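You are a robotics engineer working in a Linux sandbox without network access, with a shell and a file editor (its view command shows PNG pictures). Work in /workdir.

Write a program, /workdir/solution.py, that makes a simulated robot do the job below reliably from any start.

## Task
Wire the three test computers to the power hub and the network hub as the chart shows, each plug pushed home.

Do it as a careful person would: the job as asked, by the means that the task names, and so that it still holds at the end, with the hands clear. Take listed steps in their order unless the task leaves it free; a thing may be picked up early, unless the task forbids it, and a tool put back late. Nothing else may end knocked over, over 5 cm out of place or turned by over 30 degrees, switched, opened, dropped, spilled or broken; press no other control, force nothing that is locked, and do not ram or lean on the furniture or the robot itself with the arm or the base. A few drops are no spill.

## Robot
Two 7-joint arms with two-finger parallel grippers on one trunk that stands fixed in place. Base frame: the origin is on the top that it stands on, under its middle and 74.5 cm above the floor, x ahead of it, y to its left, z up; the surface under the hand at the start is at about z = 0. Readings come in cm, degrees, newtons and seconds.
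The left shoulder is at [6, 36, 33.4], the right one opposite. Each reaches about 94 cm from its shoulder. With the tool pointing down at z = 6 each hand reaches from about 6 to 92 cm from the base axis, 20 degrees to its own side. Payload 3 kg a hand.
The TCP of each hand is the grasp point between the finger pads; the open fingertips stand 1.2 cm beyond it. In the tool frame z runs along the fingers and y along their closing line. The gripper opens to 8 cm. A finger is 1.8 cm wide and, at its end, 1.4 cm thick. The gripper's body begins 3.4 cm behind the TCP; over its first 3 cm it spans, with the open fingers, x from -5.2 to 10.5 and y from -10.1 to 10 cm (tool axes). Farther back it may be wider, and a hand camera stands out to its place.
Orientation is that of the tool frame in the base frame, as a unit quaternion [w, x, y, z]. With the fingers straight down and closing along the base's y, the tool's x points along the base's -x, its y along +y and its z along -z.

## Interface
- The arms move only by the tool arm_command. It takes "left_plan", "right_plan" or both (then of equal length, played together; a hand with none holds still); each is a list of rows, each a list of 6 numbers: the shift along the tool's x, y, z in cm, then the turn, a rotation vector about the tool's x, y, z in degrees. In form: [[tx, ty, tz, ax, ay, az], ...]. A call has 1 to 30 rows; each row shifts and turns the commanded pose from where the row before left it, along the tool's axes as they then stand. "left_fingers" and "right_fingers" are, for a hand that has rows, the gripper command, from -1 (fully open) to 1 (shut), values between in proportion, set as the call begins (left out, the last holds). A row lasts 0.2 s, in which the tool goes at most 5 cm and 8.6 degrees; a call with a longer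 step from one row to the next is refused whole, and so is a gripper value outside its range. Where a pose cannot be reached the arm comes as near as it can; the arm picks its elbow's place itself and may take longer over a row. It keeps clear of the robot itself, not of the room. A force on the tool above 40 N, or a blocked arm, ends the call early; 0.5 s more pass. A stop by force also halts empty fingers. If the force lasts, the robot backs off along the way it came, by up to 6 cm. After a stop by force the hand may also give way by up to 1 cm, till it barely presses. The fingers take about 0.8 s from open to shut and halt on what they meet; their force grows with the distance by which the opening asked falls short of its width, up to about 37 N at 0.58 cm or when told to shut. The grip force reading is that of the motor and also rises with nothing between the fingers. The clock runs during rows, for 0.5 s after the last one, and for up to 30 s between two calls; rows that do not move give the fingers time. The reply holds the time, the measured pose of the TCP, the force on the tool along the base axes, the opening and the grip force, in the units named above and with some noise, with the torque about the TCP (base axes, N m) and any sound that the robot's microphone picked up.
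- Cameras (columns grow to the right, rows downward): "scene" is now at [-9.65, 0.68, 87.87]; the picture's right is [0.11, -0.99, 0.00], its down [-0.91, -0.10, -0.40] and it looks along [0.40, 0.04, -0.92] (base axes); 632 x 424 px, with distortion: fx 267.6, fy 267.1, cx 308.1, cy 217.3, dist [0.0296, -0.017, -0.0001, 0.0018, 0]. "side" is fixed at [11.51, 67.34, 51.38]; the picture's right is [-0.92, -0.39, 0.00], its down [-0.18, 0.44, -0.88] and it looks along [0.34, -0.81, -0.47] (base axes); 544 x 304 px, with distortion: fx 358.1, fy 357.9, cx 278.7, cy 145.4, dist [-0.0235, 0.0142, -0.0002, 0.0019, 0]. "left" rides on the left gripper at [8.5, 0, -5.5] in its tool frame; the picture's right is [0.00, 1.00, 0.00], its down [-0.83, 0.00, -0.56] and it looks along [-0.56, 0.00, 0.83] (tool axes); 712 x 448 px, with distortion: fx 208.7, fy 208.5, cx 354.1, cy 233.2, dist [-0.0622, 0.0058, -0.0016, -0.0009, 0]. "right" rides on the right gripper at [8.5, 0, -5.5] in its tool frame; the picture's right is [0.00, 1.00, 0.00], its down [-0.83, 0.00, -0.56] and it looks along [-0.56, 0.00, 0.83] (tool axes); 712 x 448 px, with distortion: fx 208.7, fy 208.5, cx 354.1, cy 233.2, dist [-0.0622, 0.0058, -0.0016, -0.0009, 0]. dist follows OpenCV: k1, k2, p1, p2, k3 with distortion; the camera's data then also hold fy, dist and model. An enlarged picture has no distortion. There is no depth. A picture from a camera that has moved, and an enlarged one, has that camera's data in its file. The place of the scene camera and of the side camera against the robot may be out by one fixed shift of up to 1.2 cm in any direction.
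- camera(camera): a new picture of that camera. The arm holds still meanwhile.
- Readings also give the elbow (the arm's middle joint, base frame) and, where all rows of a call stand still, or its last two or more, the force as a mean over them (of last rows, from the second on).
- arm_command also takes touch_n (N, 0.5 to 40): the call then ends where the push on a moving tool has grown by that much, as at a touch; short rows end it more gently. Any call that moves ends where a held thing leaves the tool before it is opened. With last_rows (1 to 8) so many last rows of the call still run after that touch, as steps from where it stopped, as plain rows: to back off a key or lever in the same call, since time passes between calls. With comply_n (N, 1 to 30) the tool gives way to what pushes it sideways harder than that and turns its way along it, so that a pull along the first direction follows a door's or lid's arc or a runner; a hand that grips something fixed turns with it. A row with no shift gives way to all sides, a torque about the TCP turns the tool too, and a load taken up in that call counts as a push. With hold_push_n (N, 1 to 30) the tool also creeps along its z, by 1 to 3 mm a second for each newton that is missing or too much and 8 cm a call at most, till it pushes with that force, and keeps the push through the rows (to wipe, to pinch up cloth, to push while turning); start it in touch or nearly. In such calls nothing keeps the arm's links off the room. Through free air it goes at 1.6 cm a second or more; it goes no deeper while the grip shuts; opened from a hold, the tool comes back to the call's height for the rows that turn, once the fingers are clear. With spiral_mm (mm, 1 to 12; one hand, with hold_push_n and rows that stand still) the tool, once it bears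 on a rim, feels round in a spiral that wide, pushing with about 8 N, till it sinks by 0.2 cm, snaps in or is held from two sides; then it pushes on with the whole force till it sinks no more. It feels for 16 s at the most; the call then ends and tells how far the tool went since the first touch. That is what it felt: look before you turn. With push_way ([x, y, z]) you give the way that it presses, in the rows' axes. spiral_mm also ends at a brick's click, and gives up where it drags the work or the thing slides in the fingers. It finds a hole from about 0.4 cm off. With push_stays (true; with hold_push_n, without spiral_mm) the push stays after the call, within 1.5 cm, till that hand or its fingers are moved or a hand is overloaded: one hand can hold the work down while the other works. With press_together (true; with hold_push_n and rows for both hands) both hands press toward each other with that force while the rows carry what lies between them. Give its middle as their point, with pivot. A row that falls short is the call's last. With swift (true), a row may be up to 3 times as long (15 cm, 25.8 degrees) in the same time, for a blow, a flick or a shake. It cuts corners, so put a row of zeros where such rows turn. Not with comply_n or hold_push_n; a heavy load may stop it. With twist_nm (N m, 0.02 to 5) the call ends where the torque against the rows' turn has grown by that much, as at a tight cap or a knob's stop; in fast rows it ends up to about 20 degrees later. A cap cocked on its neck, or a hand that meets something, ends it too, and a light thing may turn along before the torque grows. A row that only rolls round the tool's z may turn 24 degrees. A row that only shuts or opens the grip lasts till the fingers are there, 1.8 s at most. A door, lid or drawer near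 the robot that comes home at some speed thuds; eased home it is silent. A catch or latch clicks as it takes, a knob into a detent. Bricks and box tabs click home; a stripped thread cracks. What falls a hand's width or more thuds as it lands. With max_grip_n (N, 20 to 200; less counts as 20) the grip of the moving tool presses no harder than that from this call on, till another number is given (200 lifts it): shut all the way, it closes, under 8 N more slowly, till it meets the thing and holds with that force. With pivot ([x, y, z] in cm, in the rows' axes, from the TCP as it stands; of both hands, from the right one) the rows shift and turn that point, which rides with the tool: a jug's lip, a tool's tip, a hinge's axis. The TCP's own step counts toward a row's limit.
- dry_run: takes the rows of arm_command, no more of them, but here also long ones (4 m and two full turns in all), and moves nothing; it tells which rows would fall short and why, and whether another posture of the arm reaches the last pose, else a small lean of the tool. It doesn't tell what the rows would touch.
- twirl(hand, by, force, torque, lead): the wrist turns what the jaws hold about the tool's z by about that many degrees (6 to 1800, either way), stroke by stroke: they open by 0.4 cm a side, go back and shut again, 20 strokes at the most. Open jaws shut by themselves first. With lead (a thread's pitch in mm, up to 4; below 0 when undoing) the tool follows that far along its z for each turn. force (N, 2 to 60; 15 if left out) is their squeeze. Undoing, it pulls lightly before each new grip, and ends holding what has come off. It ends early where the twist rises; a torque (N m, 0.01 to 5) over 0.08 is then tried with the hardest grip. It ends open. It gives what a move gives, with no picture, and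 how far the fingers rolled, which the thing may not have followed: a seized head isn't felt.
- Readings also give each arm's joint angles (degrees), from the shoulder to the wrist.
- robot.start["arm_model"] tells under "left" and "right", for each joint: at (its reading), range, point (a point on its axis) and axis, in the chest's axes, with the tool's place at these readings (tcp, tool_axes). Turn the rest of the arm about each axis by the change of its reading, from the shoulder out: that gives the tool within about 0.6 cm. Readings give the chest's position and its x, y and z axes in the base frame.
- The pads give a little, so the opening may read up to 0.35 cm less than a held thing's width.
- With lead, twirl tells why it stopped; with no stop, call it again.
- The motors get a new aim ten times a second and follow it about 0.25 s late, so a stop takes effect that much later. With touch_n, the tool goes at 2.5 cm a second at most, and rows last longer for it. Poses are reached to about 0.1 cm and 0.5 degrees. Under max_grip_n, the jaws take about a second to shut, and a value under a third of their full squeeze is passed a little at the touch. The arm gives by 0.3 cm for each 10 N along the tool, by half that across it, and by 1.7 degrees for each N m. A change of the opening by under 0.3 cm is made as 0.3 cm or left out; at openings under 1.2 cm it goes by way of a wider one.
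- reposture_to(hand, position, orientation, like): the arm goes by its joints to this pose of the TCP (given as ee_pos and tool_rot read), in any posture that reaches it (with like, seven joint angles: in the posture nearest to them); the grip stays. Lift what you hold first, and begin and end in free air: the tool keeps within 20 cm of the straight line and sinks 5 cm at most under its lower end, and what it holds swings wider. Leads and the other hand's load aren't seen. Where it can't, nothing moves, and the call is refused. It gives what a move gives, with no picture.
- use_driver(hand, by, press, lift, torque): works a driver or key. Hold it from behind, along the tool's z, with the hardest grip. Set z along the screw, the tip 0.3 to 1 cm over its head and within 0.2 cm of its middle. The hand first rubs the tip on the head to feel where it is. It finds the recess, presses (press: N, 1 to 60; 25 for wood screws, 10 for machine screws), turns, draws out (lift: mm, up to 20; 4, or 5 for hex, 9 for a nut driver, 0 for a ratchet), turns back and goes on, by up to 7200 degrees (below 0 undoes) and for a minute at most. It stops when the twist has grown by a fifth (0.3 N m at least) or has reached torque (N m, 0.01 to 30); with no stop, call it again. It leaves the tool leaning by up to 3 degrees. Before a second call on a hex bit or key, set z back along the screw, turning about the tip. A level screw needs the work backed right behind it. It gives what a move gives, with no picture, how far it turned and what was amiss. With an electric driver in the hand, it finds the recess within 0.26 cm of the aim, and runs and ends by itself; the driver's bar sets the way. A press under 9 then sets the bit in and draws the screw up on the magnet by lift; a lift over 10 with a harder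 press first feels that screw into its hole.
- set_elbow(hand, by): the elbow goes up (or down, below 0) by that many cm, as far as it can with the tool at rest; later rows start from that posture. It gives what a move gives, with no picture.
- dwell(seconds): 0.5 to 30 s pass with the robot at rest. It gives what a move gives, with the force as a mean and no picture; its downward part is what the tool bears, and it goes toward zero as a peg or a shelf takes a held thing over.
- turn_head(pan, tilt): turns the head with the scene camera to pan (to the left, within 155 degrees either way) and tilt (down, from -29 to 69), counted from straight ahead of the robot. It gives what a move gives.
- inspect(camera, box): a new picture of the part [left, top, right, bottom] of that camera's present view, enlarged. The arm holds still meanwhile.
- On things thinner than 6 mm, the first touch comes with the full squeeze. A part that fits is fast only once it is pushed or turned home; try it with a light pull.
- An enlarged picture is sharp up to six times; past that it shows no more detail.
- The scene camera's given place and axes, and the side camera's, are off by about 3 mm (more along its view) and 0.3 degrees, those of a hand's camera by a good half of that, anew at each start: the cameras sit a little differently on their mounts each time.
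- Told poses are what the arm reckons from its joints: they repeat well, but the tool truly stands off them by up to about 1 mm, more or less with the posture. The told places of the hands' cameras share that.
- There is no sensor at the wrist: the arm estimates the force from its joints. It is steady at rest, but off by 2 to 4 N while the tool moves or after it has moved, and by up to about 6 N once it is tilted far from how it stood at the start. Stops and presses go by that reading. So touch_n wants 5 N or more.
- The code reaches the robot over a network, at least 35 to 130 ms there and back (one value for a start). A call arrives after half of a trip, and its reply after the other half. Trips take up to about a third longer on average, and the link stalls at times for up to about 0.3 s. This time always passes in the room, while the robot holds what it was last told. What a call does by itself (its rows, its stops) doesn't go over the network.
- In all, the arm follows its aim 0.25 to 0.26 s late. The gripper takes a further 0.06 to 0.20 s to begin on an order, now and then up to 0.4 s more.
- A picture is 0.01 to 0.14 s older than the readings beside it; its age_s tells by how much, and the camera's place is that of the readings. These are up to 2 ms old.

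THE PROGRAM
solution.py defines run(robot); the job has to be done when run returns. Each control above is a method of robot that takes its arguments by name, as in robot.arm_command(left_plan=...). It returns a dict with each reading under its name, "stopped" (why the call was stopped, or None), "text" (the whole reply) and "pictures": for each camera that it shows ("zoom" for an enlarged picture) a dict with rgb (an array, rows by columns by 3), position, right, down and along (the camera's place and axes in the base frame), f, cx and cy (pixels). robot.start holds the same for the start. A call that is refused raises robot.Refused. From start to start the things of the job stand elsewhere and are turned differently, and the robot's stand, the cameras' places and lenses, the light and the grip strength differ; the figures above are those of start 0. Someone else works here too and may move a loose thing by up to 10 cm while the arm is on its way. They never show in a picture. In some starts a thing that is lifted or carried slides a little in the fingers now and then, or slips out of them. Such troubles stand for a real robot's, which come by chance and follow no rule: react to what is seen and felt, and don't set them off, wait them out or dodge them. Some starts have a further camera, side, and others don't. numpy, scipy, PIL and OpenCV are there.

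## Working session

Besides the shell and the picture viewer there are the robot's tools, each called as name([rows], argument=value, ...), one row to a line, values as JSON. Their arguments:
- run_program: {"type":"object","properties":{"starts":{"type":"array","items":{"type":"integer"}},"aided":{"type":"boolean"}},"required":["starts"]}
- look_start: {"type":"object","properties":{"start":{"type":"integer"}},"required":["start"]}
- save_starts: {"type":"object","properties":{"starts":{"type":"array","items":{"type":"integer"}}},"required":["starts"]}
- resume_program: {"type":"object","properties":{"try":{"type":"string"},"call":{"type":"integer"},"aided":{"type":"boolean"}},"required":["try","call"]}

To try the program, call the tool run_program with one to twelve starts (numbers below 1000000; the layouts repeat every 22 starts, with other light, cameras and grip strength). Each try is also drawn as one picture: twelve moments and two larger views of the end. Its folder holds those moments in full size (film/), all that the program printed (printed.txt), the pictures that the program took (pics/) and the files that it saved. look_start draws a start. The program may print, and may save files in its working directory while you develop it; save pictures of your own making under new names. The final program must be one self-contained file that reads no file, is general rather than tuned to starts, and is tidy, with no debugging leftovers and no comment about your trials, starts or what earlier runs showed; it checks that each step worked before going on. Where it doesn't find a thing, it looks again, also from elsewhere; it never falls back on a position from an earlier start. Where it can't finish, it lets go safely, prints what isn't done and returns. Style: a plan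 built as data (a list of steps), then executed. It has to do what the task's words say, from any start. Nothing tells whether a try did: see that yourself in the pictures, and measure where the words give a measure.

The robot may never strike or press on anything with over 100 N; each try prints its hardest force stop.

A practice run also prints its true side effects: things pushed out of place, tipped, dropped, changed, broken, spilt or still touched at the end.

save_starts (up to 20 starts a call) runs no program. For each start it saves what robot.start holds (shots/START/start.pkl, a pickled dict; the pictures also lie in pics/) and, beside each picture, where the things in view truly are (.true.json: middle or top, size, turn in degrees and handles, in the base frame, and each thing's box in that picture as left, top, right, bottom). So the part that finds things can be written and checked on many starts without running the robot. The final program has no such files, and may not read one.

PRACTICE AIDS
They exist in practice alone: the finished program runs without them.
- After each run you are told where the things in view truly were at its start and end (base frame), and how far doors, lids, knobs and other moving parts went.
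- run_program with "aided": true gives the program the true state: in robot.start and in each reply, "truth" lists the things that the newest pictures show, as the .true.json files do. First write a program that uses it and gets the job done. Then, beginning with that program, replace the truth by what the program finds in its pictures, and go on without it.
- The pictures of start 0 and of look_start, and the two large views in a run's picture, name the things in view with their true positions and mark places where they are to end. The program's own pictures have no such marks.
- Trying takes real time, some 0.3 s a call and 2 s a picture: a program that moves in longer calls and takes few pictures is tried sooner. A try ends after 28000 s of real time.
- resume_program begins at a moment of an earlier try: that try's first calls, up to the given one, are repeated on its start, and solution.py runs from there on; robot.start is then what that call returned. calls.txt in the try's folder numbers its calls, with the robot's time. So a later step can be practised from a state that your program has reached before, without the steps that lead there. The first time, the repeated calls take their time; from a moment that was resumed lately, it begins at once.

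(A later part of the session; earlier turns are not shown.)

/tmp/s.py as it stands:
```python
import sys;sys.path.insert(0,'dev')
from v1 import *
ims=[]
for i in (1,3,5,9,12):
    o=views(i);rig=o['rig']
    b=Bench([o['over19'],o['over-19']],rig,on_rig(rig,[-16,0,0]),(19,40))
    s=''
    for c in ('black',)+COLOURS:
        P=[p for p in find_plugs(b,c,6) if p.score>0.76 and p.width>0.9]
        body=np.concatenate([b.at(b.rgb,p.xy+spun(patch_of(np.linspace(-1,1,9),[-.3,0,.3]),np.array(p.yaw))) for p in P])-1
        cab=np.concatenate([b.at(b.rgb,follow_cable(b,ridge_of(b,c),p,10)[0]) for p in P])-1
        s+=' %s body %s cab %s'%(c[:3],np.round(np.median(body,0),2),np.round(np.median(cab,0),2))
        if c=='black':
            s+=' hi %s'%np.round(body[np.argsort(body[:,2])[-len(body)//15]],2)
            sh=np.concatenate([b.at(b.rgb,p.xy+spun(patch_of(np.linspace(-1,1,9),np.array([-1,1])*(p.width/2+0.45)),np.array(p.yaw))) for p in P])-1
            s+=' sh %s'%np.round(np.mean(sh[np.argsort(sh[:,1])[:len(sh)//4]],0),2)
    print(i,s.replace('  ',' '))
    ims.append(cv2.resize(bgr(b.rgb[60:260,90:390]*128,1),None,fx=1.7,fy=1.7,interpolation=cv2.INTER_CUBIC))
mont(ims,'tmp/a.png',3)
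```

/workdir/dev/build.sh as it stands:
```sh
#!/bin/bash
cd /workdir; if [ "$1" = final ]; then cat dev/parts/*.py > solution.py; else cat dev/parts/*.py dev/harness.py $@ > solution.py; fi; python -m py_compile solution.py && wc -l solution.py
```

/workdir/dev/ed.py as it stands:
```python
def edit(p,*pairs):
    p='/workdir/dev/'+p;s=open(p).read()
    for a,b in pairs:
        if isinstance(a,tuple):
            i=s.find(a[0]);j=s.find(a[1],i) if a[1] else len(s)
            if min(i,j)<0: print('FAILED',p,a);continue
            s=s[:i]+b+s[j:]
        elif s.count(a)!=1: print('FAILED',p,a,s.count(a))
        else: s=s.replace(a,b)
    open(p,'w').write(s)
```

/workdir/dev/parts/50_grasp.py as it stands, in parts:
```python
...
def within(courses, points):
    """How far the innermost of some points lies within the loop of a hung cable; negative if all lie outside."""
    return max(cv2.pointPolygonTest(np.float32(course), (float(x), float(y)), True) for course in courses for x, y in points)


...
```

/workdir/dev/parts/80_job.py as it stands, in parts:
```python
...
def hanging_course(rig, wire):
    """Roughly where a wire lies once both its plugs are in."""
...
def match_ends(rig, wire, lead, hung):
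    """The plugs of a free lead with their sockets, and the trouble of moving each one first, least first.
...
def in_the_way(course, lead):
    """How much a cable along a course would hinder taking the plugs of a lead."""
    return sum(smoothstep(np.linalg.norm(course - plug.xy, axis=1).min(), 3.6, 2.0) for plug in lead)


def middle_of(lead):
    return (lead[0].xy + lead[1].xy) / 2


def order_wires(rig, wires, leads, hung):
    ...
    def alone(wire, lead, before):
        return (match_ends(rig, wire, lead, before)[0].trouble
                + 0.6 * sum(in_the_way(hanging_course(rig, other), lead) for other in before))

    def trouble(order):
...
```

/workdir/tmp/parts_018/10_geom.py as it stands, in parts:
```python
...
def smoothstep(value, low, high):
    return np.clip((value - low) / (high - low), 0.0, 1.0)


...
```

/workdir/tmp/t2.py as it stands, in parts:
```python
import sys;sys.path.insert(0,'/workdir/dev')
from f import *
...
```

```bash
cd /workdir/dev; cat > ../tmp/e.py <<'EOF'
import sys;sys.path.insert(0,'/workdir/dev')
from ed import edit
edit('parts/80_job.py',("""        return (match_ends(rig, wire, lead, before)[0].trouble
                + 0.6 * sum(in_the_way(hanging_course(rig, other), lead) for other in before))
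""","""        courses = [hanging_course(rig, other) for other in before]
        return match_ends(rig, wire, lead, before)[0].trouble + sum(
            0.6 * in_the_way(course, lead) + 0.5 * smoothstep(within([course], [middle_of(lead)]), -3.0, 0.0) for course in courses)
"""))
EOF
python ../tmp/e.py; cd ..; dev/build.sh; python tmp/t2.py; cat dev/lay.py
```

```text
1922 solution.py
019_start50 [('blue', -5), ('P3', 13), ('P1', 24), ('P2', 4), ('red ', -15), ('yell', -28)] 0.8
    blue [('NETWORK 3', np.float64(0.0), []), ('blue NET', np.float64(3.8), [])]
    P3 [('blue 5 V', np.float64(0.1), []), ('POWER 3', np.float64(1.1), [])]
    P1 [('red 5 V', np.float64(0.0), []), ('POWER 1', np.float64(2.7), [])]
    P2 [('POWER 2', np.float64(0.3), []), ('yellow 5 V', np.float64(1.4), [])]
    red  [('red NET', np.float64(1.2), ['blue']), ('NETWORK 1', np.float64(8.7), [])]
    yell [('yellow NET', np.float64(0.4), []), ('NETWORK 2', np.float64(6.1), [])]
  draw blue right G([25.1 -4.6  1.4] y27 p4 r0 o1.2 b16.3 c1.0) leave
  draw blue left G([26.  -4.3  1.4] y9 p4 r0 o1.2 b15.3 c1.1) leave
016_start2 [('P1', 17), ('blue', -4), ('P3', 6), ('P2', 29), ('red ', -14), ('yell', -29)] 0.8
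    P1 [('red 5 V', np.float64(0.0), []), ('POWER 1', np.float64(0.4), [])]
    blue [('NETWORK 3', np.float64(0.1), []), ('blue NET', np.float64(4.5), [])]
    P3 [('POWER 3', np.float64(0.0), []), ('blue 5 V', np.float64(0.0), [])]
    P2 [('yellow 5 V', np.float64(0.7), []), ('POWER 2', np.float64(6.9), [])]
    red  [('red NET', np.float64(1.1), ['blue']), ('NETWORK 1', np.float64(6.8), [])]
    yell [('yellow NET', np.float64(0.8), []), ('NETWORK 2', np.float64(6.8), [])]
  draw red right None
  draw red left G([ 18.3 -17.4   1.4] y-98 p4 r-0 o1.2 b18.3 c0.0) leave
  draw yellow right None
  draw yellow left G([ 21.9 -28.8   1.5] y-154 p20 r-0 o2.6 b14.3 back c4.8) leave
  draw black right None
  draw black left None
  draw black right G([17.9  7.4  1.4] y270 p4 r-0 o1.6 b18.3 c0.3) leave
  draw black left G([17.9  8.2  1.5] y-107 p-10 r-0 o1.2 b19.3 c0.6) leave
013_start0 [('blue', -4), ('P3', 13), ('P1', 24), ('P2', 4), ('red ', -14), ('yell', -23)] 0.8
    blue [('NETWORK 3', np.float64(0.1), []), ('blue NET', np.float64(4.1), [])]
    P3 [('blue 5 V', np.float64(0.1), []), ('POWER 3', np.float64(0.9), [])]
    P1 [('red 5 V', np.float64(0.0), []), ('POWER 1', np.float64(2.8), [])]
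    P2 [('POWER 2', np.float64(0.3), []), ('yellow 5 V', np.float64(1.3), [])]
    red  [('red NET', np.float64(1.1), ['blue']), ('NETWORK 1', np.float64(7.0), [])]
    yell [('yellow NET', np.float64(1.2), ['blue']), ('NETWORK 2', np.float64(7.2), [])]
  draw yellow right None
  draw yellow left None
  draw black right G([17.8 -2.7  1.4] y122 p4 r0 o1.6 b18.3 c0.3) leave
  draw black left G([17.8 -2.7  1.4] y-238 p4 r0 o1.6 b18.3 c0.3) leave
013_start4 [('P1', 15), ('blue', -5), ('P3', 4), ('P2', 26), ('red ', -14), ('yell', -26)] 0.8
    P1 [('POWER 1', np.float64(0.2), []), ('red 5 V', np.float64(0.3), [])]
    blue [('NETWORK 3', np.float64(0.0), []), ('blue NET', np.float64(4.7), [])]
    P3 [('POWER 3', np.float64(0.0), []), ('blue 5 V', np.float64(0.0), [])]
    P2 [('yellow 5 V', np.float64(0.2), []), ('POWER 2', np.float64(5.2), [])]
    red  [('red NET', np.float64(1.1), ['blue']), ('NETWORK 1', np.float64(7.7), [])]
    yell [('yellow NET', np.float64(0.3), []), ('NETWORK 2', np.float64(5.5), [])]
  draw yellow right None
  draw yellow left G([ 24.5 -39.1   1.5] y-156 p12 r-0 o1.2 b14.3 back c2.4) leave
  draw black right G([ 21.8 -10.2   1.5] y100 p-16 r0 o1.2 b18.3 back c1.4) leave
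  draw black left G([ 21.8 -10.1   1.4] y-80 p4 r-0 o1.2 b18.3 c0.0) leave
  draw black right G([25.1 18.   1.4] y275 p4 r-0 o1.6 b16.3 c1.1) leave
  draw black left G([26.5 16.1  1.6] y-37 p-22 r-0 o1.2 b14.3 c1.7) leave
  draw black right G([25.1  4.1  1.4] y255 p4 r-0 o1.6 b18.3 c0.3) leave
  draw black left G([25.   4.1  1.4] y-93 p4 r-0 o1.2 b18.3 c0.0) leave
[('NETWORK 3', np.float64(1.0378995418178787), ['red ']), ('blue NET', np.float64(7.401017204494129), [])]
G([ 28.1 -11.5   1.4] y-9 p4 r-0 o1.2 b6.8 c1.0) leave Pose(place=array([ 22.789, -13.493,   1.578]), yaw=np.float64(-45.439147036396676), pitch=4, roll=np.float64(-0.0)) 0.8736705780029297
[('NETWORK 3', np.float64(1.0314064480162537), ['red ']), ('blue NET', np.float64(6.394936262507562), [])]
G([27.8 -9.8  1.4] y-25 p4 r-0 o1.2 b11.3 c1.7) leave Pose(place=array([ 24.953, -10.915,   1.578]), yaw=np.float64(-55.03608967553549), pitch=4, roll=np.float64(-0.0)) 0.9369645118713379
import sys;sys.path.insert(0,'/workdir/dev')
from t import *
ims=[]
for i in range(22):
    s=pickle.load(open(f'shots/{i}/start.pkl','rb'))
    v=View(s['pictures']['scene']);rig=spot_rig(v)
    ax=turn(rig[3]);corner=at_height(on_rig(rig,[8,38,0]),0.4)
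    rgb,_=flatten(v,corner,-ax[:,0],-ax[:,1],(210,390),0.2)
    im=bgr(rgb,0.8)
    cv2.line(im,(int((38-24.5)*5),40),(int((38+24.5)*5),40),(0,255,0),1)
    cv2.putText(im,'%d x%.0f y%.0f'%(i,rig[0],rig[1]),(4,200),0,0.5,(255,255,255),1,cv2.LINE_AA)
    ims.append(im)
mont(ims,'tmp/a.png',4)
```

```bash
cd /workdir/dev; cat > ../tmp/e.py <<'EOF'
import sys;sys.path.insert(0,'/workdir/dev')
from ed import edit
edit('parts/80_job.py',("""        courses = [hanging_course(rig, other) for other in before]
        return match_ends(rig, wire, lead, before)[0].trouble + sum(
            0.6 * in_the_way(course, lead) + 0.5 * smoothstep(within([course], [middle_of(lead)]), -3.0, 0.0) for course in courses)
""","""        depths = np.array([within([hanging_course(rig, other)], [plug.xy]) for other in before for plug in lead])
        return match_ends(rig, wire, lead, before)[0].trouble + np.interp(depths, [-3.5, 0, 4, 7], [0, 0.7, 0.8, 0.3]).sum()
"""))
EOF
python ../tmp/e.py; cd ..; dev/build.sh; python tmp/t2.py | grep -v draw
```

```text
1921 solution.py
019_start50 [('blue', -5), ('P3', 4), ('red ', -15), ('P2', 13), ('P1', 24), ('yell', -28)] 0.8
    blue [('NETWORK 3', np.float64(0.0), []), ('blue NET', np.float64(3.8), [])]
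    P3 [('POWER 3', np.float64(0.0), []), ('blue 5 V', np.float64(0.0), [])]
    red  [('red NET', np.float64(1.2), ['blue']), ('NETWORK 1', np.float64(8.7), [])]
    P2 [('yellow 5 V', np.float64(0.0), []), ('POWER 2', np.float64(0.5), [])]
    P1 [('red 5 V', np.float64(0.0), []), ('POWER 1', np.float64(2.7), [])]
    yell [('yellow NET', np.float64(0.4), []), ('NETWORK 2', np.float64(6.1), [])]
016_start2 [('P1', 17), ('blue', -4), ('P3', 6), ('P2', 29), ('red ', -14), ('yell', -29)] 0.8
    P1 [('red 5 V', np.float64(0.0), []), ('POWER 1', np.float64(0.4), [])]
    blue [('NETWORK 3', np.float64(0.1), []), ('blue NET', np.float64(4.5), [])]
    P3 [('POWER 3', np.float64(0.0), []), ('blue 5 V', np.float64(0.0), [])]
    P2 [('yellow 5 V', np.float64(0.7), []), ('POWER 2', np.float64(6.9), [])]
    red  [('red NET', np.float64(1.1), ['blue']), ('NETWORK 1', np.float64(6.8), [])]
    yell [('yellow NET', np.float64(0.8), []), ('NETWORK 2', np.float64(6.8), [])]
013_start0 [('P1', 13), ('blue', -4), ('P3', 4), ('P2', 24), ('red ', -14), ('yell', -23)] 0.8
    P1 [('POWER 1', np.float64(0.0), []), ('red 5 V', np.float64(0.7), [])]
    blue [('NETWORK 3', np.float64(0.1), []), ('blue NET', np.float64(4.1), [])]
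    P3 [('POWER 3', np.float64(0.0), []), ('blue 5 V', np.float64(0.0), [])]
    P2 [('yellow 5 V', np.float64(0.6), []), ('POWER 2', np.float64(5.3), [])]
    red  [('red NET', np.float64(1.1), ['blue']), ('NETWORK 1', np.float64(7.0), [])]
    yell [('yellow NET', np.float64(1.2), ['blue']), ('NETWORK 2', np.float64(7.2), [])]
013_start4 [('P1', 15), ('blue', -5), ('P3', 4), ('P2', 26), ('red ', -14), ('yell', -26)] 0.8
    P1 [('POWER 1', np.float64(0.2), []), ('red 5 V', np.float64(0.3), [])]
    blue [('NETWORK 3', np.float64(0.0), []), ('blue NET', np.float64(4.7), [])]
    P3 [('POWER 3', np.float64(0.0), []), ('blue 5 V', np.float64(0.0), [])]
    P2 [('yellow 5 V', np.float64(0.2), []), ('POWER 2', np.float64(5.2), [])]
    red  [('red NET', np.float64(1.1), ['blue']), ('NETWORK 1', np.float64(7.7), [])]
    yell [('yellow NET', np.float64(0.3), []), ('NETWORK 2', np.float64(5.5), [])]
[('NETWORK 3', np.float64(1.0378995418178787), ['red ']), ('blue NET', np.float64(7.401017204494129), [])]
G([ 28.1 -11.5   1.4] y-9 p4 r-0 o1.2 b6.8 c1.0) leave Pose(place=array([ 22.789, -13.493,   1.578]), yaw=np.float64(-45.439147036396676), pitch=4, roll=np.float64(-0.0)) 0.9203894138336182
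[('NETWORK 3', np.float64(1.0314064480162537), ['red ']), ('blue NET', np.float64(6.394936262507562), [])]
G([27.8 -9.8  1.4] y-25 p4 r-0 o1.2 b11.3 c1.7) leave Pose(place=array([ 24.953, -10.915,   1.578]), yaw=np.float64(-55.03608967553549), pitch=4, roll=np.float64(-0.0)) 0.9376344680786133
```

run_program(starts=[22])

```text
start 22: the program ran to its end; ended at 962 s after 539 calls; force stops 0; side effects: none; picture: runs/020_start22/film.png
truly, at the start (base frame, cm): power lead middle [22.8, 20.4, 0.3]; flat power plug middle [32.9, 19.6, 0.5], turned -108.0 degrees; round power plug middle [31.5, 15.2, 0.6], turned -108.0 degrees; power lead middle [21.8, 5.9, 0.3]; flat power plug middle [32.1, 8.2, 0.5], turned -85.0 degrees; round power plug middle [31.1, 4.7, 0.6], turned -81.0 degrees; power lead middle [24.3, -2.3, 0.3]; flat power plug middle [33.9, -0.8, 0.5], turned -91.0 degrees; round power plug middle [34.3, -4.4, 0.6], turned -91.0 degrees; red patch lead middle [22.7, -23.2, 0.3]; red patch plug middle [32.1, -19.0, 0.6], turned -79.0 degrees; red patch plug middle [33.0, -23.5, 0.6], turned -79.0 degrees; yellow patch lead middle [24.0, -30.2, 0.3]; yellow patch plug middle [34.0, -27.5, 0.6], turned -88.0 degrees; yellow patch plug middle [34.1, -32.1, 0.6], turned -88.0 degrees; blue patch lead middle [23.2, -9.1, 0.3]
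truly, at the end (base frame, cm): power lead middle [31.4, -3.0, 2.2]; flat power plug middle [39.1, 7.8, 4.1], turned -90.0 degrees; round power plug middle [39.2, -13.2, 4.2], turned -90.0 degrees; power lead middle [33.3, 6.1, 3.1]; flat power plug middle [36.6, 10.7, 0.5], turned -82.0 degrees; round power plug middle [39.1, -5.2, 4.1], turned -90.0 degrees; power lead middle [29.9, 8.3, 2.2]; flat power plug middle [39.1, 14.6, 4.2], turned -90.0 degrees; round power plug middle [39.2, 2.8, 4.2], turned -90.0 degrees; red patch lead middle [28.6, -14.8, 1.3]; red patch plug middle [36.0, -2.7, 3.6], turned -54.0 degrees; red patch plug middle [38.2, -21.9, 0.6], turned -90.0 degrees; yellow patch lead middle [28.0, -19.5, 1.8]; yellow patch plug middle [32.7, -7.3, 1.1], turned -39.0 degrees; yellow patch plug middle [39.4, -25.2, 4.2], turned -90.0 degrees; blue patch lead middle [29.0, -22.6, 1.4]
aborted
```

```bash
cd /workdir; python dev/s.py 020; cut -c1-230 runs/020_start22/log.txt | grep -v 'loose_leads\|still_there\|look_closely'
```

```text
== 020_start22 aborted
  #32 pick_up -> False (0.07) 5.94 | 
  jump#64 False 31.61 [36. 1. 16. 111. 19. 84. 47.] [37. 70. 76. 71. -68. 94. -32.] P([31.8 -8. 36.4] y-0 p-25 r0)
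  regrip 17 [0.5 -1.3 20.] [0.03 0.06 3.47]
  #188 choose_end -> None
  heard#218 thud [26.74 5.93 2.]
  squared (1.71 0.07) 13.00
  #224 put_down P([24.1 7.9 1.5] y20 p14 r0) 7.40 -> 1.56 | <black flat [27. 6.2] y8 s0.90 w1.60> G([26.7 6.2 1.4] y8 p4 r0 o2.4 b0.0 direct c0.0) in[0.3 0.] leave POWER 1 right
  regrip 35 [0.22 -1.02 4.] [-0.31 -0.05 1.22]
  #249 spirals 1 | <black flat [27.9 6.6] y23 s0.89 w1.60> G([27.7 6.5 1.4] y23 p4 r0 o2.4 b0.0 direct c0.0) leave POWER 1 right
  heard#250 pop [36.91 2.09 36.66]
  seat 41 POWER 2 False
  seat 42 POWER 1 False
  #287 press_home POWER 2 -> None
  #295 press_home POWER 1 -> None
  #344 spirals 1 | <red patch [32.5 -22.8] y-63 s1.00 w1.44> G([32.2 -22.7 1.8] y-63 p4 r10 o2.3 b0.0 direct c1.0) NETWORK 1 left
  heard#443 pop, pop, pop [23.12 -20.01 3.91]
  #446 put_down P([23.2 -20. 1.5] y-0 p20 r0) 4.00 -> | <blue patch [36.5 -8.6] y45 s0.67 w-0.00> G([30.9 -13.3 1.5] y26 p20 r0 o1.6 b6.8 c8.0) in[0.4 -0.8] leave blue NET left
  seat 76 yellow NET False
  seat 79 NETWORK 2 False
  #464 press_home NETWORK 3 -> None
  #472 press_home NETWORK 2 -> None
  #479 press_home NETWORK 1 -> None
  #487 press_home blue 5 V -> None
  #494 press_home yellow NET -> None
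  #502 press_home yellow 5 V -> None
  #509 press_home red NET -> None
  #517 press_home red 5 V -> None
  #525 press_home POWER 3 -> None
  #533 press_home POWER 1 -> None
  ABORT
   {'in': 11, 'sweep': 6, 'roll': 8, 'spiral': 2} True t=714 cpu=92
  #9 calibrate right -> True [40.48 -7.    4.17 -0.06] [-0.07 -0.04  0.3 ]
  #19 calibrate left -> True [40.46 -6.96  4.16 -0.02] [ 0.02 -0.09  0.09]
  #21 check_seats -> 0
  #24 choose_draw B01 L <yellow patch [ 33.8 -27.7] y0 s0.98 w1.42> [-2.48  0.69  0.  ] -> G([ 20.  -27.9   1.5] y-170 p20 r-0 o1.2 b14.3 back c4.3) leave
  #32 pick_up -> False (0.07) 5.94
  #37 choose_draw B03 L <yellow patch [ 33.8 -27.6] y-2 s0.99 w1.33> [-2.47  0.68  0.  ] -> G([ 21.7 -27.3   1.4] y-173 p4 r-0 o1.2 b12.3 back c4.7) in[ 0.1 -1.2] leave
      stop#45 touch [ 21.69 -27.4    1.63]
  #46 pick_up -> True (0.22) 0.25
  #54 choose_draw B05 L <yellow patch [ 31.7 -27.3] y-7 s0.98 w1.39> [-2.33  0.65  0.  ] -> None
  #54 choose_draw B05 L <yellow patch [ 33.9 -32.3] y-4 s0.96 w1.40> [-2.33  0.65  0.  ] -> G([ 22.  -31.9   1.5] y-149 p20 r-0 o2.1 b12.3 back c4.1) leave
  #59 pick_up -> True (0.29) 0.09
      jump#64 False 31.61 [ 36.   1.  16. 111.  19.  84.  47.] [ 37.  70.  76.  71. -68.  94. -32.] P([31.8 -8.  36.4] y-0 p-25 r0)
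  #67 choose_draw B07 L <black flat [34.4 -1. ] y-2 s0.86 w1.38> [-2.96 -0.15  0.  ] -> G([17.7 -2.6  1.5] y-249 p12 r0 o1.6 b18.3 c1.7) leave
  #73 pick_up -> True (0.32) -0.01
  #81 plan_wiring -> ((POWER 3-blue 5 V None) (POWER 2-yellow 5 V [31.63  6.37]) (POWER 1-red 5 V [32.14 17.34]) (red NET-NETWORK 1 [ 31.46 -21.63]) (yellow NET-NETWORK 2 [ 31.41 -29.01]) (blue NET-NETWORK 3 [ 32.75 -11.24]))
  #85 loose_ends -> (E(<black round [31.4 15.2] y-16 s0.85 w0.75> blue 5 V t1.9 ()) E(<black round [32.8 19.5] y-17 s0.87 w1.13> POWER 3 t6.2 ()))
  #85 choose_grasp B10 R -> G([31.2 15.3  1.4] y-16 p4 r-0 o1.9 b0.0 direct c0.0)
  #91 choose_grasp B11 R -> G([31.3 15.2  1.4] y-18 p4 r-0 o2.0 b0.0 direct c0.0)
  #91 chosen <black round [31.5 15.2] y-18 s0.97 w1.15> G([31.3 15.2  1.4] y-18 p4 r-0 o2.0 b0.0 direct c0.0) blue 5 V right
  #96 pick_up -> True (1.06) 0.07
      grip 13 [ 0.22 -0.91  4.  ] [0. 0. 0.]
      heard#105 snap [ 38.98 -13.21   5.1 ]
  #108 push_in blue 5 V -> True
  #112 loose_ends -> (E(<black flat [31.5 11.3] y67 s0.83 w1.50> POWER 3 t0.0 ()))
  #112 choose_grasp B14 R -> G([31.3 10.9  1.8] y67 p20 r-5 o2.1 b0.0 direct c2.4)
  #112 choose_grasp B14 L -> G([31.3 11.3  1.8] y67 p-4 r-10 o2.1 b0.0 direct c2.7)
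  #114 choose_grasp B15 R -> G([31.3 10.6  1.8] y67 p20 r-5 o2.2 b0.0 direct c3.3)
  #114 chosen <black flat [31.6 11. ] y67 s0.78 w1.65> G([31.3 10.6  1.8] y67 p20 r-5 o2.2 b0.0 direct c3.3) POWER 3 right
  #119 pick_up -> True (1.56) 0.05
      regrip 17 [ 0.5 -1.3 20. ] [0.03 0.06 3.47]
      heard#128 snap [38.74  7.81  5.43]
  #131 push_in POWER 3 -> True
  #131 connect POWER 3-blue 5 V -> True t=272 cpu=45 

  #135 loose_ends -> (E(<black round [31.2  4.8] y10 s0.91 w1.05> yellow 5 V t0.0 ()) E(<black flat [32.   8.2] y7 s0.76 w1.34> POWER 2 t0.5 ()))
  #135 choose_grasp B18 R -> G([30.3  4.6  1.4] y26 p4 r0 o2.5 b0.7 direct c1.6) in[-0.4  0.8] leave
  #135 choose_grasp B18 R -> G([31.1  8.1  1.4] y7 p4 r0 o2.1 b0.7 direct c2.9) leave
  #135 choose_grasp B18 L -> G([30.9  4.8  1.4] y10 p4 r0 o1.6 b0.0 direct c1.7) in[-0.1  0.9] leave
  #135 choose_grasp B18 L -> G([31.1  8.1  1.4] y7 p4 r0 o2.1 b0.7 direct c2.9) leave
  #137 choose_grasp B19 R -> G([30.3  4.5  1.4] y17 p4 r0 o2.3 b0.7 direct c1.5) in[-0.3  0.9] leave
  #137 chosen <black round [31.2  4.7] y9 s0.91 w1.20> G([30.3  4.5  1.4] y17 p4 r0 o2.3 b0.7 direct c1.5) in[-0.3  0.9] leave yellow 5 V right
  #145 pick_up -> True (1.09) -0.06
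      grip 21 [ 0.92 -0.78  4.  ] [0. 0. 0.]
      heard#155 snap [38.3  -5.22  4.94]
  #158 push_in yellow 5 V -> True
  #162 loose_ends -> (E(<black flat [32.8  7.7] y43 s0.81 w1.88> POWER 2 t0.0 ()))
  #162 choose_grasp B22 R -> G([32.4  7.3  1.5] y43 p20 r0 o2.7 b0.0 direct c0.4) in[-0.6  0.2]
  #164 choose_grasp B23 R -> G([32.4  7.2  1.5] y42 p20 r0 o2.5 b0.0 direct c0.9) in[-0.2  0.2]
  #164 chosen <black flat [32.8  7.5] y42 s0.91 w1.64> G([32.4  7.2  1.5] y42 p20 r0 o2.5 b0.0 direct c0.9) in[-0.2  0.2] POWER 2 right
  #172 pick_up -> True (1.56) -0.09
      grip 25 [ 0.5  -1.01 20.  ] [0. 0. 0.]
      heard#181 snap [38.69 11.19  5.21]
  #184 push_in POWER 2 -> True
  #184 connect POWER 2-yellow 5 V -> True t=360 cpu=56 

  #188 loose_ends -> ()
  #188 choose_end -> None
  #191 loose_ends -> (E(<black flat [30.7 -0.4] y-4 s0.79 w1.46> POWER 1 t1.0 (POWER 3-blue 5 V)) E(<black round [31.1 -4.5] y3 s0.86 w0.99> red 5 V t7.8 ()))
  #191 choose_swing B27 R <black flat [30.7 -0.4] y-4 s0.79 w1.46> -> G([22.2  0.3  1.4] y-4 p4 r-0 o1.2 b8.3 c1.2) leave P([18.2  4.4  1.6] y38 p4 r-0)
  #196 pick_up -> True (0.35) 0.06
  #202 loose_ends -> (E(<black flat [26.6  6.3] y9 s0.91 w1.52> POWER 1 t0.4 ()) E(<black round [31.1 -4.5] y2 s0.84 w0.89> red 5 V t1.7 ()))
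  #202 choose_grasp B29 R -> G([26.4  6.2  1.4] y9 p4 r0 o2.4 b0.0 direct c0.0) in[0.3 0. ] leave
  #204 choose_grasp B30 R -> G([26.7  6.2  1.4] y8 p4 r0 o2.4 b0.0 direct c0.0) in[0.3 0. ] leave
  #204 chosen <black flat [27.   6.2] y8 s0.90 w1.60> G([26.7  6.2  1.4] y8 p4 r0 o2.4 b0.0 direct c0.0) in[0.3 0. ] leave POWER 1 right
  #212 pick_up -> True (1.65) 0.17
      stop#214 touch [26.79  6.25  1.56]
      heard#218 thud [26.74  5.93  2.  ]
      squared (1.71 0.07) 13.00
  #224 put_down P([24.1  7.9  1.5] y20 p14 r0) 7.40 ->
  #227 loose_ends -> (E(<black flat [27.5  6.6] y25 s0.92 w1.50> POWER 1 t0.4 ()) E(<black round [31.  -4.5] y0 s0.78 w0.94> red 5 V t1.7 ()))
  #227 choose_grasp B32 R -> G([27.3  6.5  1.4] y25 p4 r0 o2.4 b0.0 direct c0.0) leave
  #229 choose_grasp B33 R -> G([27.7  6.5  1.4] y23 p4 r0 o2.4 b0.0 direct c0.0) leave
  #229 chosen <black flat [27.9  6.6] y23 s0.89 w1.60> G([27.7  6.5  1.4] y23 p4 r0 o2.4 b0.0 direct c0.0) leave POWER 1 right
  #234 pick_up -> True (1.56) 0.09
      regrip 35 [ 0.22 -1.02  4.  ] [-0.31 -0.05  1.22]
      stop#244 touch [38.43 14.63  5.16]
      stop#246 it sank and bears again, or is held from two sides; the comm [39.11 14.65  5.19]
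      spiral#246 [39.11 14.65  5.19]
      heard#246 snap [39.11 14.65  5.19]
  #249 push_in POWER 1 -> True
      heard#250 pop [36.91  2.09 36.66]
  #253 loose_ends -> (E(<black round [31.7 -3.9] y-57 s0.87 w0.90> red 5 V t0.0 ()))
  #253 choose_grasp B36 R -> G([31.5 -3.8  1.4] y-41 p4 r-0 o2.5 b0.0 direct c0.8) in[-0.2 -0.2] leave
  #253 choose_grasp B36 L -> G([31.5 -3.8  1.4] y-41 p4 r-0 o2.5 b0.0 direct c0.8) in[-0.2 -0.2] leave
  #255 choose_grasp B37 R -> G([31.6 -3.8  1.4] y-40 p4 r-0 o2.5 b0.0 direct c1.0)
  #255 chosen <black round [31.7 -3.9] y-56 s0.98 w1.05> G([31.6 -3.8  1.4] y-40 p4 r-0 o2.5 b0.0 direct c1.0) red 5 V right
  #260 pick_up -> True (1.09) 0.24
      grip 39 [ 0.22 -1.08  4.  ] [0. 0. 0.]
      heard#269 snap [38.94  2.82  5.29]
  #272 push_in red 5 V -> True
      seat 40 POWER 3 True
      seat 41 POWER 2 False
      seat 42 POWER 1 False
      seat 43 red 5 V True
      seat 44 yellow 5 V True
      seat 45 blue 5 V True
  #287 press_home POWER 2 -> None
      stop#292 touch [38.79 14.62  5.07]
  #295 press_home POWER 1 -> None
  #295 check_seats -> 5
  #295 connect POWER 1-red 5 V -> True t=547 cpu=75 

  #298 loose_ends -> (E(<red patch [ 31.9 -19. ] y11 s1.00 w1.35> red NET t0.2 ()) E(<red patch [ 31.  -24.1] y10 s1.00 w1.37> NETWORK 1 t1.3 ()))
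  #298 choose_grasp B46 L -> G([ 31.7 -19.    1.4] y11 p4 r0 o2.2 b0.0 direct c0.0)
  #303 choose_grasp B47 L -> G([ 31.7 -19.    1.4] y12 p4 r0 o2.3 b0.0 direct c0.0)
  #303 chosen <red patch [ 31.9 -19. ] y12 s1.00 w1.45> G([ 31.7 -19.    1.4] y12 p4 r0 o2.3 b0.0 direct c0.0) red NET left
  #308 pick_up -> True (0.07 1.56 1.37) 0.07
      grip 49 [ 0.22 -0.85  4.  ] [0. 0. 0.]
      heard#317 snap [39.03 -0.81  5.  ]
  #320 push_in red NET -> True
  #323 loose_ends -> (E(<red patch [ 32.6 -23. ] y-63 s1.00 w1.43> NETWORK 1 t0.0 ()))
  #323 choose_grasp B50 L -> G([ 32.3 -22.9   1.8] y-63 p4 r10 o2.3 b0.0 direct c1.0)
  #325 choose_grasp B51 L -> G([ 32.2 -22.7   1.8] y-63 p4 r10 o2.3 b0.0 direct c1.0)
  #325 chosen <red patch [ 32.5 -22.8] y-63 s1.00 w1.44> G([ 32.2 -22.7   1.8] y-63 p4 r10 o2.3 b0.0 direct c1.0) NETWORK 1 left
  #330 pick_up -> True (1.37) -0.04
      grip 53 [ 0.22 -1.07  4.  ] [0. 0. 0.]
      stop#339 touch [ 37.92 -21.8    5.26]
      stop#341 it sank and bears again, or is held from two sides; the comm [ 39.01 -21.84   5.32]
      spiral#341 [ 39.01 -21.84   5.32]
      heard#341 snap [ 39.01 -21.84   5.32]
  #344 push_in NETWORK 1 -> True
  #344 connect red NET-NETWORK 1 -> True t=636 cpu=83 

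  #347 loose_ends -> (E(<yellow patch [ 31.5 -27.2] y2 s0.98 w1.38> yellow NET t0.1 ()) E(<yellow patch [ 31.3 -30.9] y-1 s0.96 w1.37> NETWORK 2 t3.9 ()))
  #347 choose_grasp B54 L -> G([ 31.3 -27.2   1.4] y2 p4 r0 o2.2 b0.0 direct c0.7)
  #349 choose_grasp B55 L -> G([ 31.2 -27.1   1.4] y3 p4 r0 o2.3 b0.0 direct c0.6)
  #349 chosen <yellow patch [ 31.4 -27. ] y3 s1.00 w1.44> G([ 31.2 -27.1   1.4] y3 p4 r0 o2.3 b0.0 direct c0.6) yellow NET left
  #354 pick_up -> True (1.37) -0.03
      grip 57 [ 0.22 -0.75  4.  ] [0. 0. 0.]
      heard#363 snap [38.98 -8.81  4.95]
  #366 push_in yellow NET -> True
  #370 loose_ends -> (E(<yellow patch [ 32.6 -29.9] y-62 s1.00 w1.37> NETWORK 2 t0.0 ()))
  #370 choose_grasp B58 L -> G([ 32.3 -29.8   1.8] y-62 p4 r10 o2.2 b0.0 direct c1.0)
  #372 choose_grasp B59 L -> G([ 32.2 -29.6   1.8] y-61 p4 r10 o2.3 b0.0 direct c1.0)
  #372 chosen <yellow patch [ 32.5 -29.7] y-61 s1.00 w1.45> G([ 32.2 -29.6   1.8] y-61 p4 r10 o2.3 b0.0 direct c1.0) NETWORK 2 left
  #377 pick_up -> True (1.37) 0.15
      grip 61 [ 0.22 -1.26  4.  ] [0. 0. 0.]
      heard#386 snap [ 39.09 -25.21   5.52]
  #389 push_in NETWORK 2 -> True
  #389 connect yellow NET-NETWORK 2 -> True t=714 cpu=92 

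  #393 loose_ends -> (E(<blue patch [ 32.3 -13.6] y-12 s1.00 w1.48> NETWORK 3 t1.8 (red NET-NETWORK 1)) E(<blue patch [33.2 -8.9] y-9 s0.88 w1.15> blue NET t7.6 ()))
  #393 choose_swing B62 L <blue patch [ 32.3 -13.6] y-12 s1.00 w1.48> -> G([ 23.1 -11.7   1.4] y-8 p4 r-0 o1.2 b9.3 c1.5) leave P([ 18.5 -14.9   1.6] y-50 p4 r-0)
  #398 pick_up -> True (0.35) 0.02
  #404 loose_ends -> (E(<blue patch [ 27.2 -18.1] y-19 s0.88 w1.44> NETWORK 3 t1.1 ()) E(<blue patch [33.2 -8.9] y-5 s0.87 w1.19> blue NET t2.8 ()))
  #404 choose_grasp B64 L -> G([ 27.  -18.    1.4] y-19 p4 r-0 o2.3 b0.0 direct c0.9) in[0.7 0.1] leave
  #406 choose_grasp B65 L -> G([ 27.1 -18.    1.4] y-17 p4 r-0 o2.4 b0.0 direct c0.8) in[0.7 0.1] leave
  #406 chosen <blue patch [ 27.3 -18. ] y-17 s0.92 w1.55> G([ 27.1 -18.    1.4] y-17 p4 r-0 o2.4 b0.0 direct c0.8) in[0.7 0.1] leave NETWORK 3 left
  #414 pick_up -> True (1.37) 0.25
      stop#415 touch [ 26.21 -17.72   1.81]
      grip 67 [ 0.22 -1.03  4.  ] [0. 0. 0.]
      heard#424 snap [ 39.06 -28.63   5.15]
  #427 push_in NETWORK 3 -> True
  #430 loose_ends -> (E(<blue patch [36.5 -8.7] y45 s0.62 w0.32> blue NET t0.0 (yellow NET-NETWORK 2)))
  #430 choose_grasp B68 L -> G([ 31.  -13.3   1.5] y22 p12 r0 o1.6 b6.8 c10.2) in[ 0.8 -1.3] leave
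  #430 choose_grasp B68 R -> G([ 30.1 -13.9   1.5] y47 p-10 r0 o1.6 b8.3 c11.0) in[-1.6  2.3]
  #432 choose_grasp B69 L -> G([ 30.9 -13.3   1.5] y26 p20 r0 o1.6 b6.8 c8.0) in[ 0.4 -0.8] leave
  #432 chosen <blue patch [36.5 -8.6] y45 s0.67 w-0.00> G([ 30.9 -13.3   1.5] y26 p20 r0 o1.6 b6.8 c8.0) in[ 0.4 -0.8] leave blue NET left
  #440 pick_up -> True (0.29) -0.05
      heard#443 pop, pop, pop [ 23.12 -20.01   3.91]
  #446 put_down P([ 23.2 -20.    1.5] y-0 p20 r0) 4.00 ->
      seat 71 POWER 3 True
      seat 72 POWER 1 True
      seat 73 red 5 V True
      seat 74 red NET True
      seat 75 yellow 5 V True
      seat 76 yellow NET False
      seat 77 blue 5 V True
      seat 78 NETWORK 1 True
      seat 79 NETWORK 2 False
      seat 80 NETWORK 3 True
      stop#461 touch [ 38.42 -28.64   4.91]
  #464 press_home NETWORK 3 -> None
      stop#469 touch [ 38.64 -25.22   4.87]
  #472 press_home NETWORK 2 -> None
  #479 press_home NETWORK 1 -> None
      stop#484 touch [ 38.52 -13.19   5.13]
  #487 press_home blue 5 V -> None
  #494 press_home yellow NET -> None
      stop#499 touch [38.61 -5.2   5.02]
  #502 press_home yellow 5 V -> None
  #509 press_home red NET -> None
      stop#514 touch [38.54  2.79  5.03]
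  #517 press_home red 5 V -> None
      stop#522 touch [38.51  7.81  5.09]
  #525 press_home POWER 3 -> None
      stop#530 touch [38.5  14.64  5.03]
  #533 press_home POWER 1 -> None
  #533 check_seats -> 7
  #537 loose_ends -> (E(<blue patch [ 37.5 -17.5] y1 s0.75 w1.49> blue NET t0.0 ()))
  #537 choose_grasp B81 L -> G([ 34.5 -17.6   1.5] y1 p20 r0 o1.5 b2.5 c4.4)
  #537 choose_grasp B81 R -> G([ 30.5 -17.6   1.4] y-0 p-4 r0 o1.2 b6.8 c5.4)
  #539 choose_grasp B82 L -> G([ 34.5 -17.5   1.5] y3 p20 r0 o1.5 b2.5 c4.4)
  #539 chosen <blue patch [ 37.4 -17.4] y3 s0.76 w1.44> G([ 34.5 -17.5   1.5] y3 p20 r0 o1.5 b2.5 c4.4) blue NET left
ABORT
```

View /workdir/runs/020_start22/film.png

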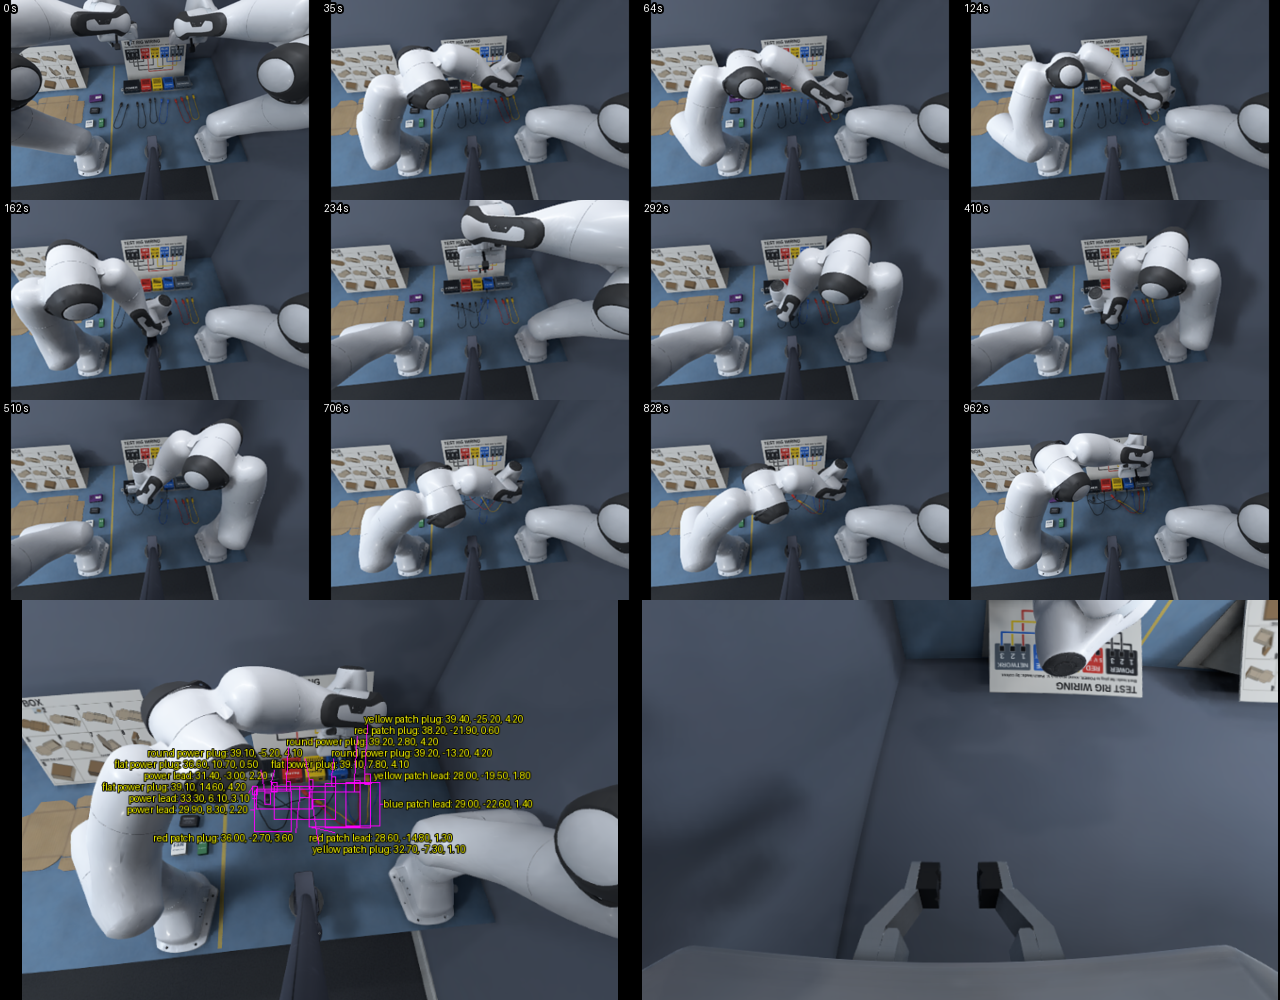

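```bash
cd /workdir; cat dev/q.py dev/b.py dev/z.py; python dev/q.py 020_start22 0 12
```

```text
import sys,re;sys.path.insert(0,'/workdir/dev')
from b import *
# montage of the surveys of a run: q.py run first count [every]
run=sys.argv[1];first=int(sys.argv[2]);count=int(sys.argv[3])
L=open(f'/workdir/runs/{run}/log.txt').read().split('\n')
S=[];cur=None
for l in L:
    m=re.search(r'#(\d+) loose_leads B(\d+)',l)
    if m and (not S or S[-1][0]!=int(m[2])): S.append([int(m[2]),'#'+m[1],None])
    m=re.search(r'chosen <(\w+) \w+ \[\s*([-\d.]+)\s+([-\d.]+)\s*\] y(\S+).*G\(.* b(\S+)',l)
    if m and S: S[-1][2]=(float(m[2]),float(m[3]));S[-1][1]+=' b'+m[5]
    for k,t in (('pick_up -> False',' miss'),('put_down',' put'),('pop',' POP')):
        if k in l and S and 'seats' not in l: S[-1][1]+=t
    m=re.search('push_in (.*) -> (\w)',l)
    if m: S[-1][1]+=' '+m[1].replace('NETWORK','N').replace('POWER','P')+('' if m[2]=='T' else ' FAIL')
ims=[]
for n,t,xy in S[first:first+count]:
    b=bench(run,n);rgb=b.rgb.copy()
    im=np.clip(rgb*np.array([95,125,150]),0,255).astype(np.uint8)[...,::-1].copy();im[~b.seen]=30
    if xy: cv2.circle(im,tuple(b.pixels(np.array(xy)).astype(int)),26,(0,255,0),1,cv2.LINE_AA)
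    im=cv2.resize(im[25:335,90:770],None,fx=.68,fy=.68,interpolation=cv2.INTER_AREA)
    cv2.putText(im,f'B{n} {t}',(4,im.shape[0]-6),0,0.45,(255,255,255),1,cv2.LINE_AA);ims.append(im)
mont(ims,'/workdir/tmp/a.png',3);print(len(S))
import sys;sys.path.insert(0,'/workdir/dev')
from v1 import *
def bench(run,n):
    vs,rig,middle,half,step,truth=pickle.load(open(f'/workdir/runs/{run}/b{n:02d}.pkl','rb'))
    V=[]
    for e in vs:
        v=View.__new__(View);v.__dict__.update(e);v.rgb=cv2.imdecode(e['rgb'],1).astype(np.float32);V.append(v)
    b=Bench(V,rig,middle,half,step);b.views=V;b.truth=truth;return b
def tag(im,s):
    cv2.putText(im,str(s),(5,18),0,0.6,(0,255,255),2);return im
if __name__=='__main__':
    run=sys.argv[1];ims=[]
    for a in sys.argv[2:]:
        n=int(a.rstrip('m'));b=bench(run,n)
        if a.endswith('m'): ims.append(tag(show(b),a))
        else:
            for v in b.views: ims.append(tag(cv2.rotate(bgr(v),cv2.ROTATE_180),a))
    mont(ims,'/workdir/tmp/a.png',2)
import sys,re;sys.path.insert(0,'/workdir/dev')
from b import *
# crops of raw views round the middle of close benches: z.py run half n n n
run=sys.argv[1];half=float(sys.argv[2]);ims=[]
for a in sys.argv[3:]:
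    n,*xy=a.split(':');b=bench(run,int(n));v=b.views[0]
    p=np.array([*map(float,xy),0.5]) if xy else b.places(*(np.array(b.seen.shape)[:,None]/2))[0]
    c=v.project(p);r=half*v.pixels_per_cm(p)
    M=np.array([[-160/r,0,160+c[0]*160/r],[0,-160/r,160+c[1]*160/r]])
    ims.append(tag(cv2.warpAffine(bgr(v),M,(320,320),flags=cv2.INTER_CUBIC),a))
mont(ims,'/workdir/tmp/a.png',4)
22/workdir/dev/q.py:14: SyntaxWarning: invalid escape sequence '\w'
  m=re.search('push_in (.*) -> (\w)',l)
```

View /workdir/tmp/a.png

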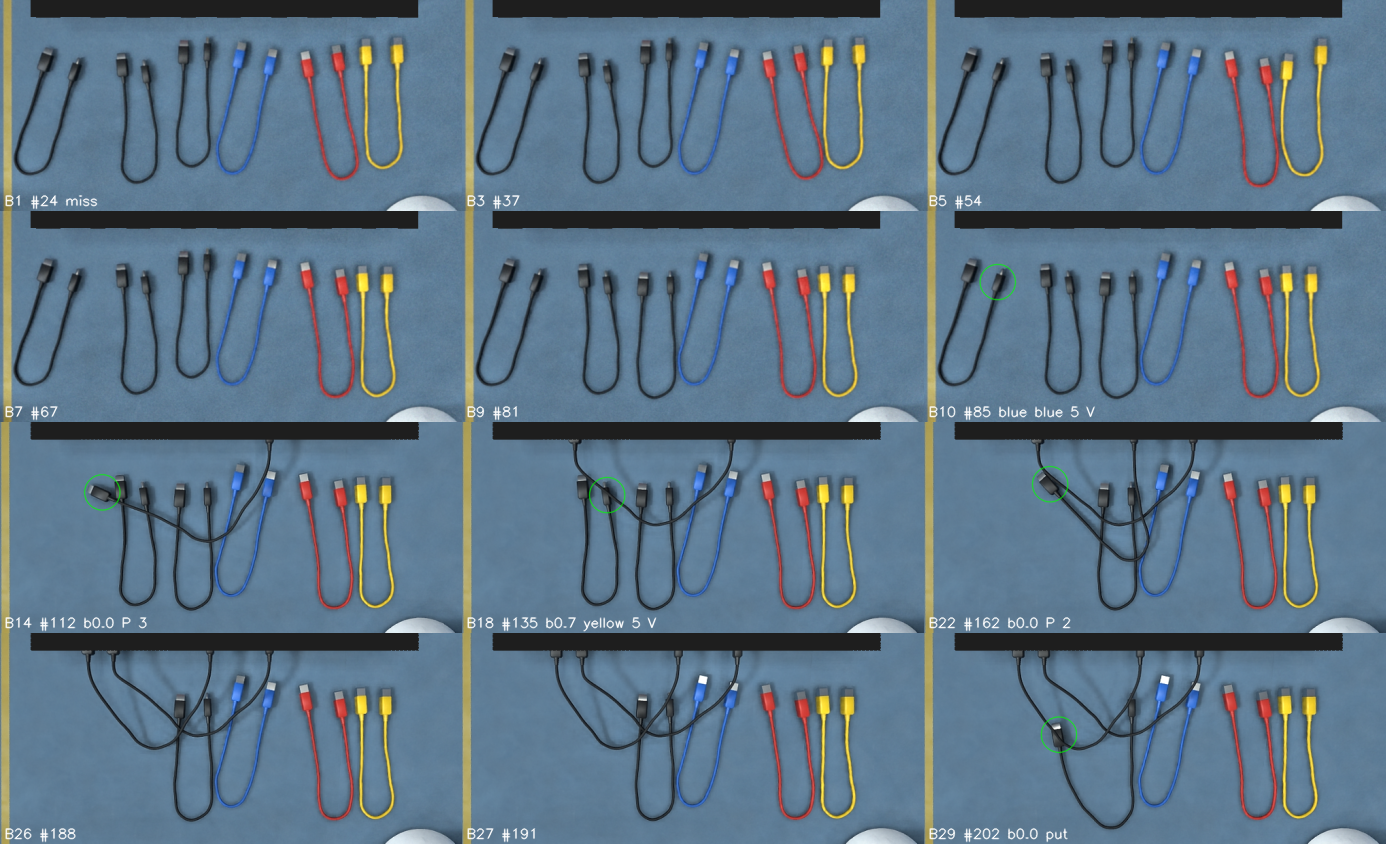

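```bash
cd /workdir; python dev/q.py 020_start22 12 12 2>/dev/null; grep 'loose_leads B09\|loose_leads B26\|loose_leads B07\|loose_leads B01' runs/020_start22/log.txt | cut -c1-400
```

```text
22
  #24 loose_leads B01 red -> ((<red patch [ 32.  -19.1] y10 s1.00 w1.35> <red patch [ 32.9 -23.7] y10 s0.99 w1.37>))
  #24 loose_leads B01 yellow -> ((<yellow patch [ 33.8 -27.7] y0 s0.98 w1.42> <yellow patch [ 34.  -32.3] y1 s0.95 w1.44>))
  #24 loose_leads B01 blue -> ((<blue patch [ 32.3 -13.6] y-13 s1.00 w1.48> <blue patch [33.2 -9. ] y-12 s1.00 w1.54>))
  #24 loose_leads B01 black -> ((<black round [32.1  8.1] y4 s0.92 w1.29> <black round [31.1  4.6] y10 s0.89 w0.86>) (<black round [32.8 19.5] y-16 s0.87 w1.13> <black round [31.4 15.2] y-16 s0.84 w0.71>))
  #67 loose_leads B07 red -> ((<red patch [ 32.  -19.1] y10 s1.00 w1.35> <red patch [ 31.  -24.2] y10 s1.00 w1.37>))
  #67 loose_leads B07 yellow -> ((<yellow patch [ 31.5 -27.2] y2 s0.98 w1.43> <yellow patch [ 31.3 -30.8] y-1 s0.97 w1.42>))
  #67 loose_leads B07 blue -> ((<blue patch [ 32.3 -13.5] y-13 s1.00 w1.48> <blue patch [33.3 -9. ] y-12 s1.00 w1.54>))
  #67 loose_leads B07 black -> ((<black round [32.1  8.1] y4 s0.92 w1.24> <black round [31.1  4.7] y10 s0.87 w0.85>) (<black flat [34.4 -1. ] y-2 s0.86 w1.38> <black round [34.4 -4.4] y-0 s0.84 w0.89>) (<black round [31.4 15.2] y-16 s0.85 w0.70> <black round [32.9 19.5] y-17 s0.89 w1.13>))
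  #81 loose_leads B09 red -> ((<red patch [ 31.  -24.2] y9 s0.99 w1.37> <red patch [ 32.  -19.1] y10 s1.00 w1.35>))
  #81 loose_leads B09 yellow -> ((<yellow patch [ 31.5 -27.2] y2 s0.98 w1.43> <yellow patch [ 31.3 -30.8] y-1 s0.97 w1.37>))
  #81 loose_leads B09 blue -> ((<blue patch [ 32.2 -13.5] y-13 s1.00 w1.48> <blue patch [33.3 -9. ] y-12 s1.00 w1.54>))
  #81 loose_leads B09 black -> ((<black round [32.1  8.1] y4 s0.92 w1.24> <black round [31.1  4.7] y10 s0.88 w0.86>) (<black round [31.4 15.2] y-16 s0.85 w0.71> <black round [32.8 19.5] y-17 s0.88 w1.13>))
  #188 loose_leads B26 black -> ()
```

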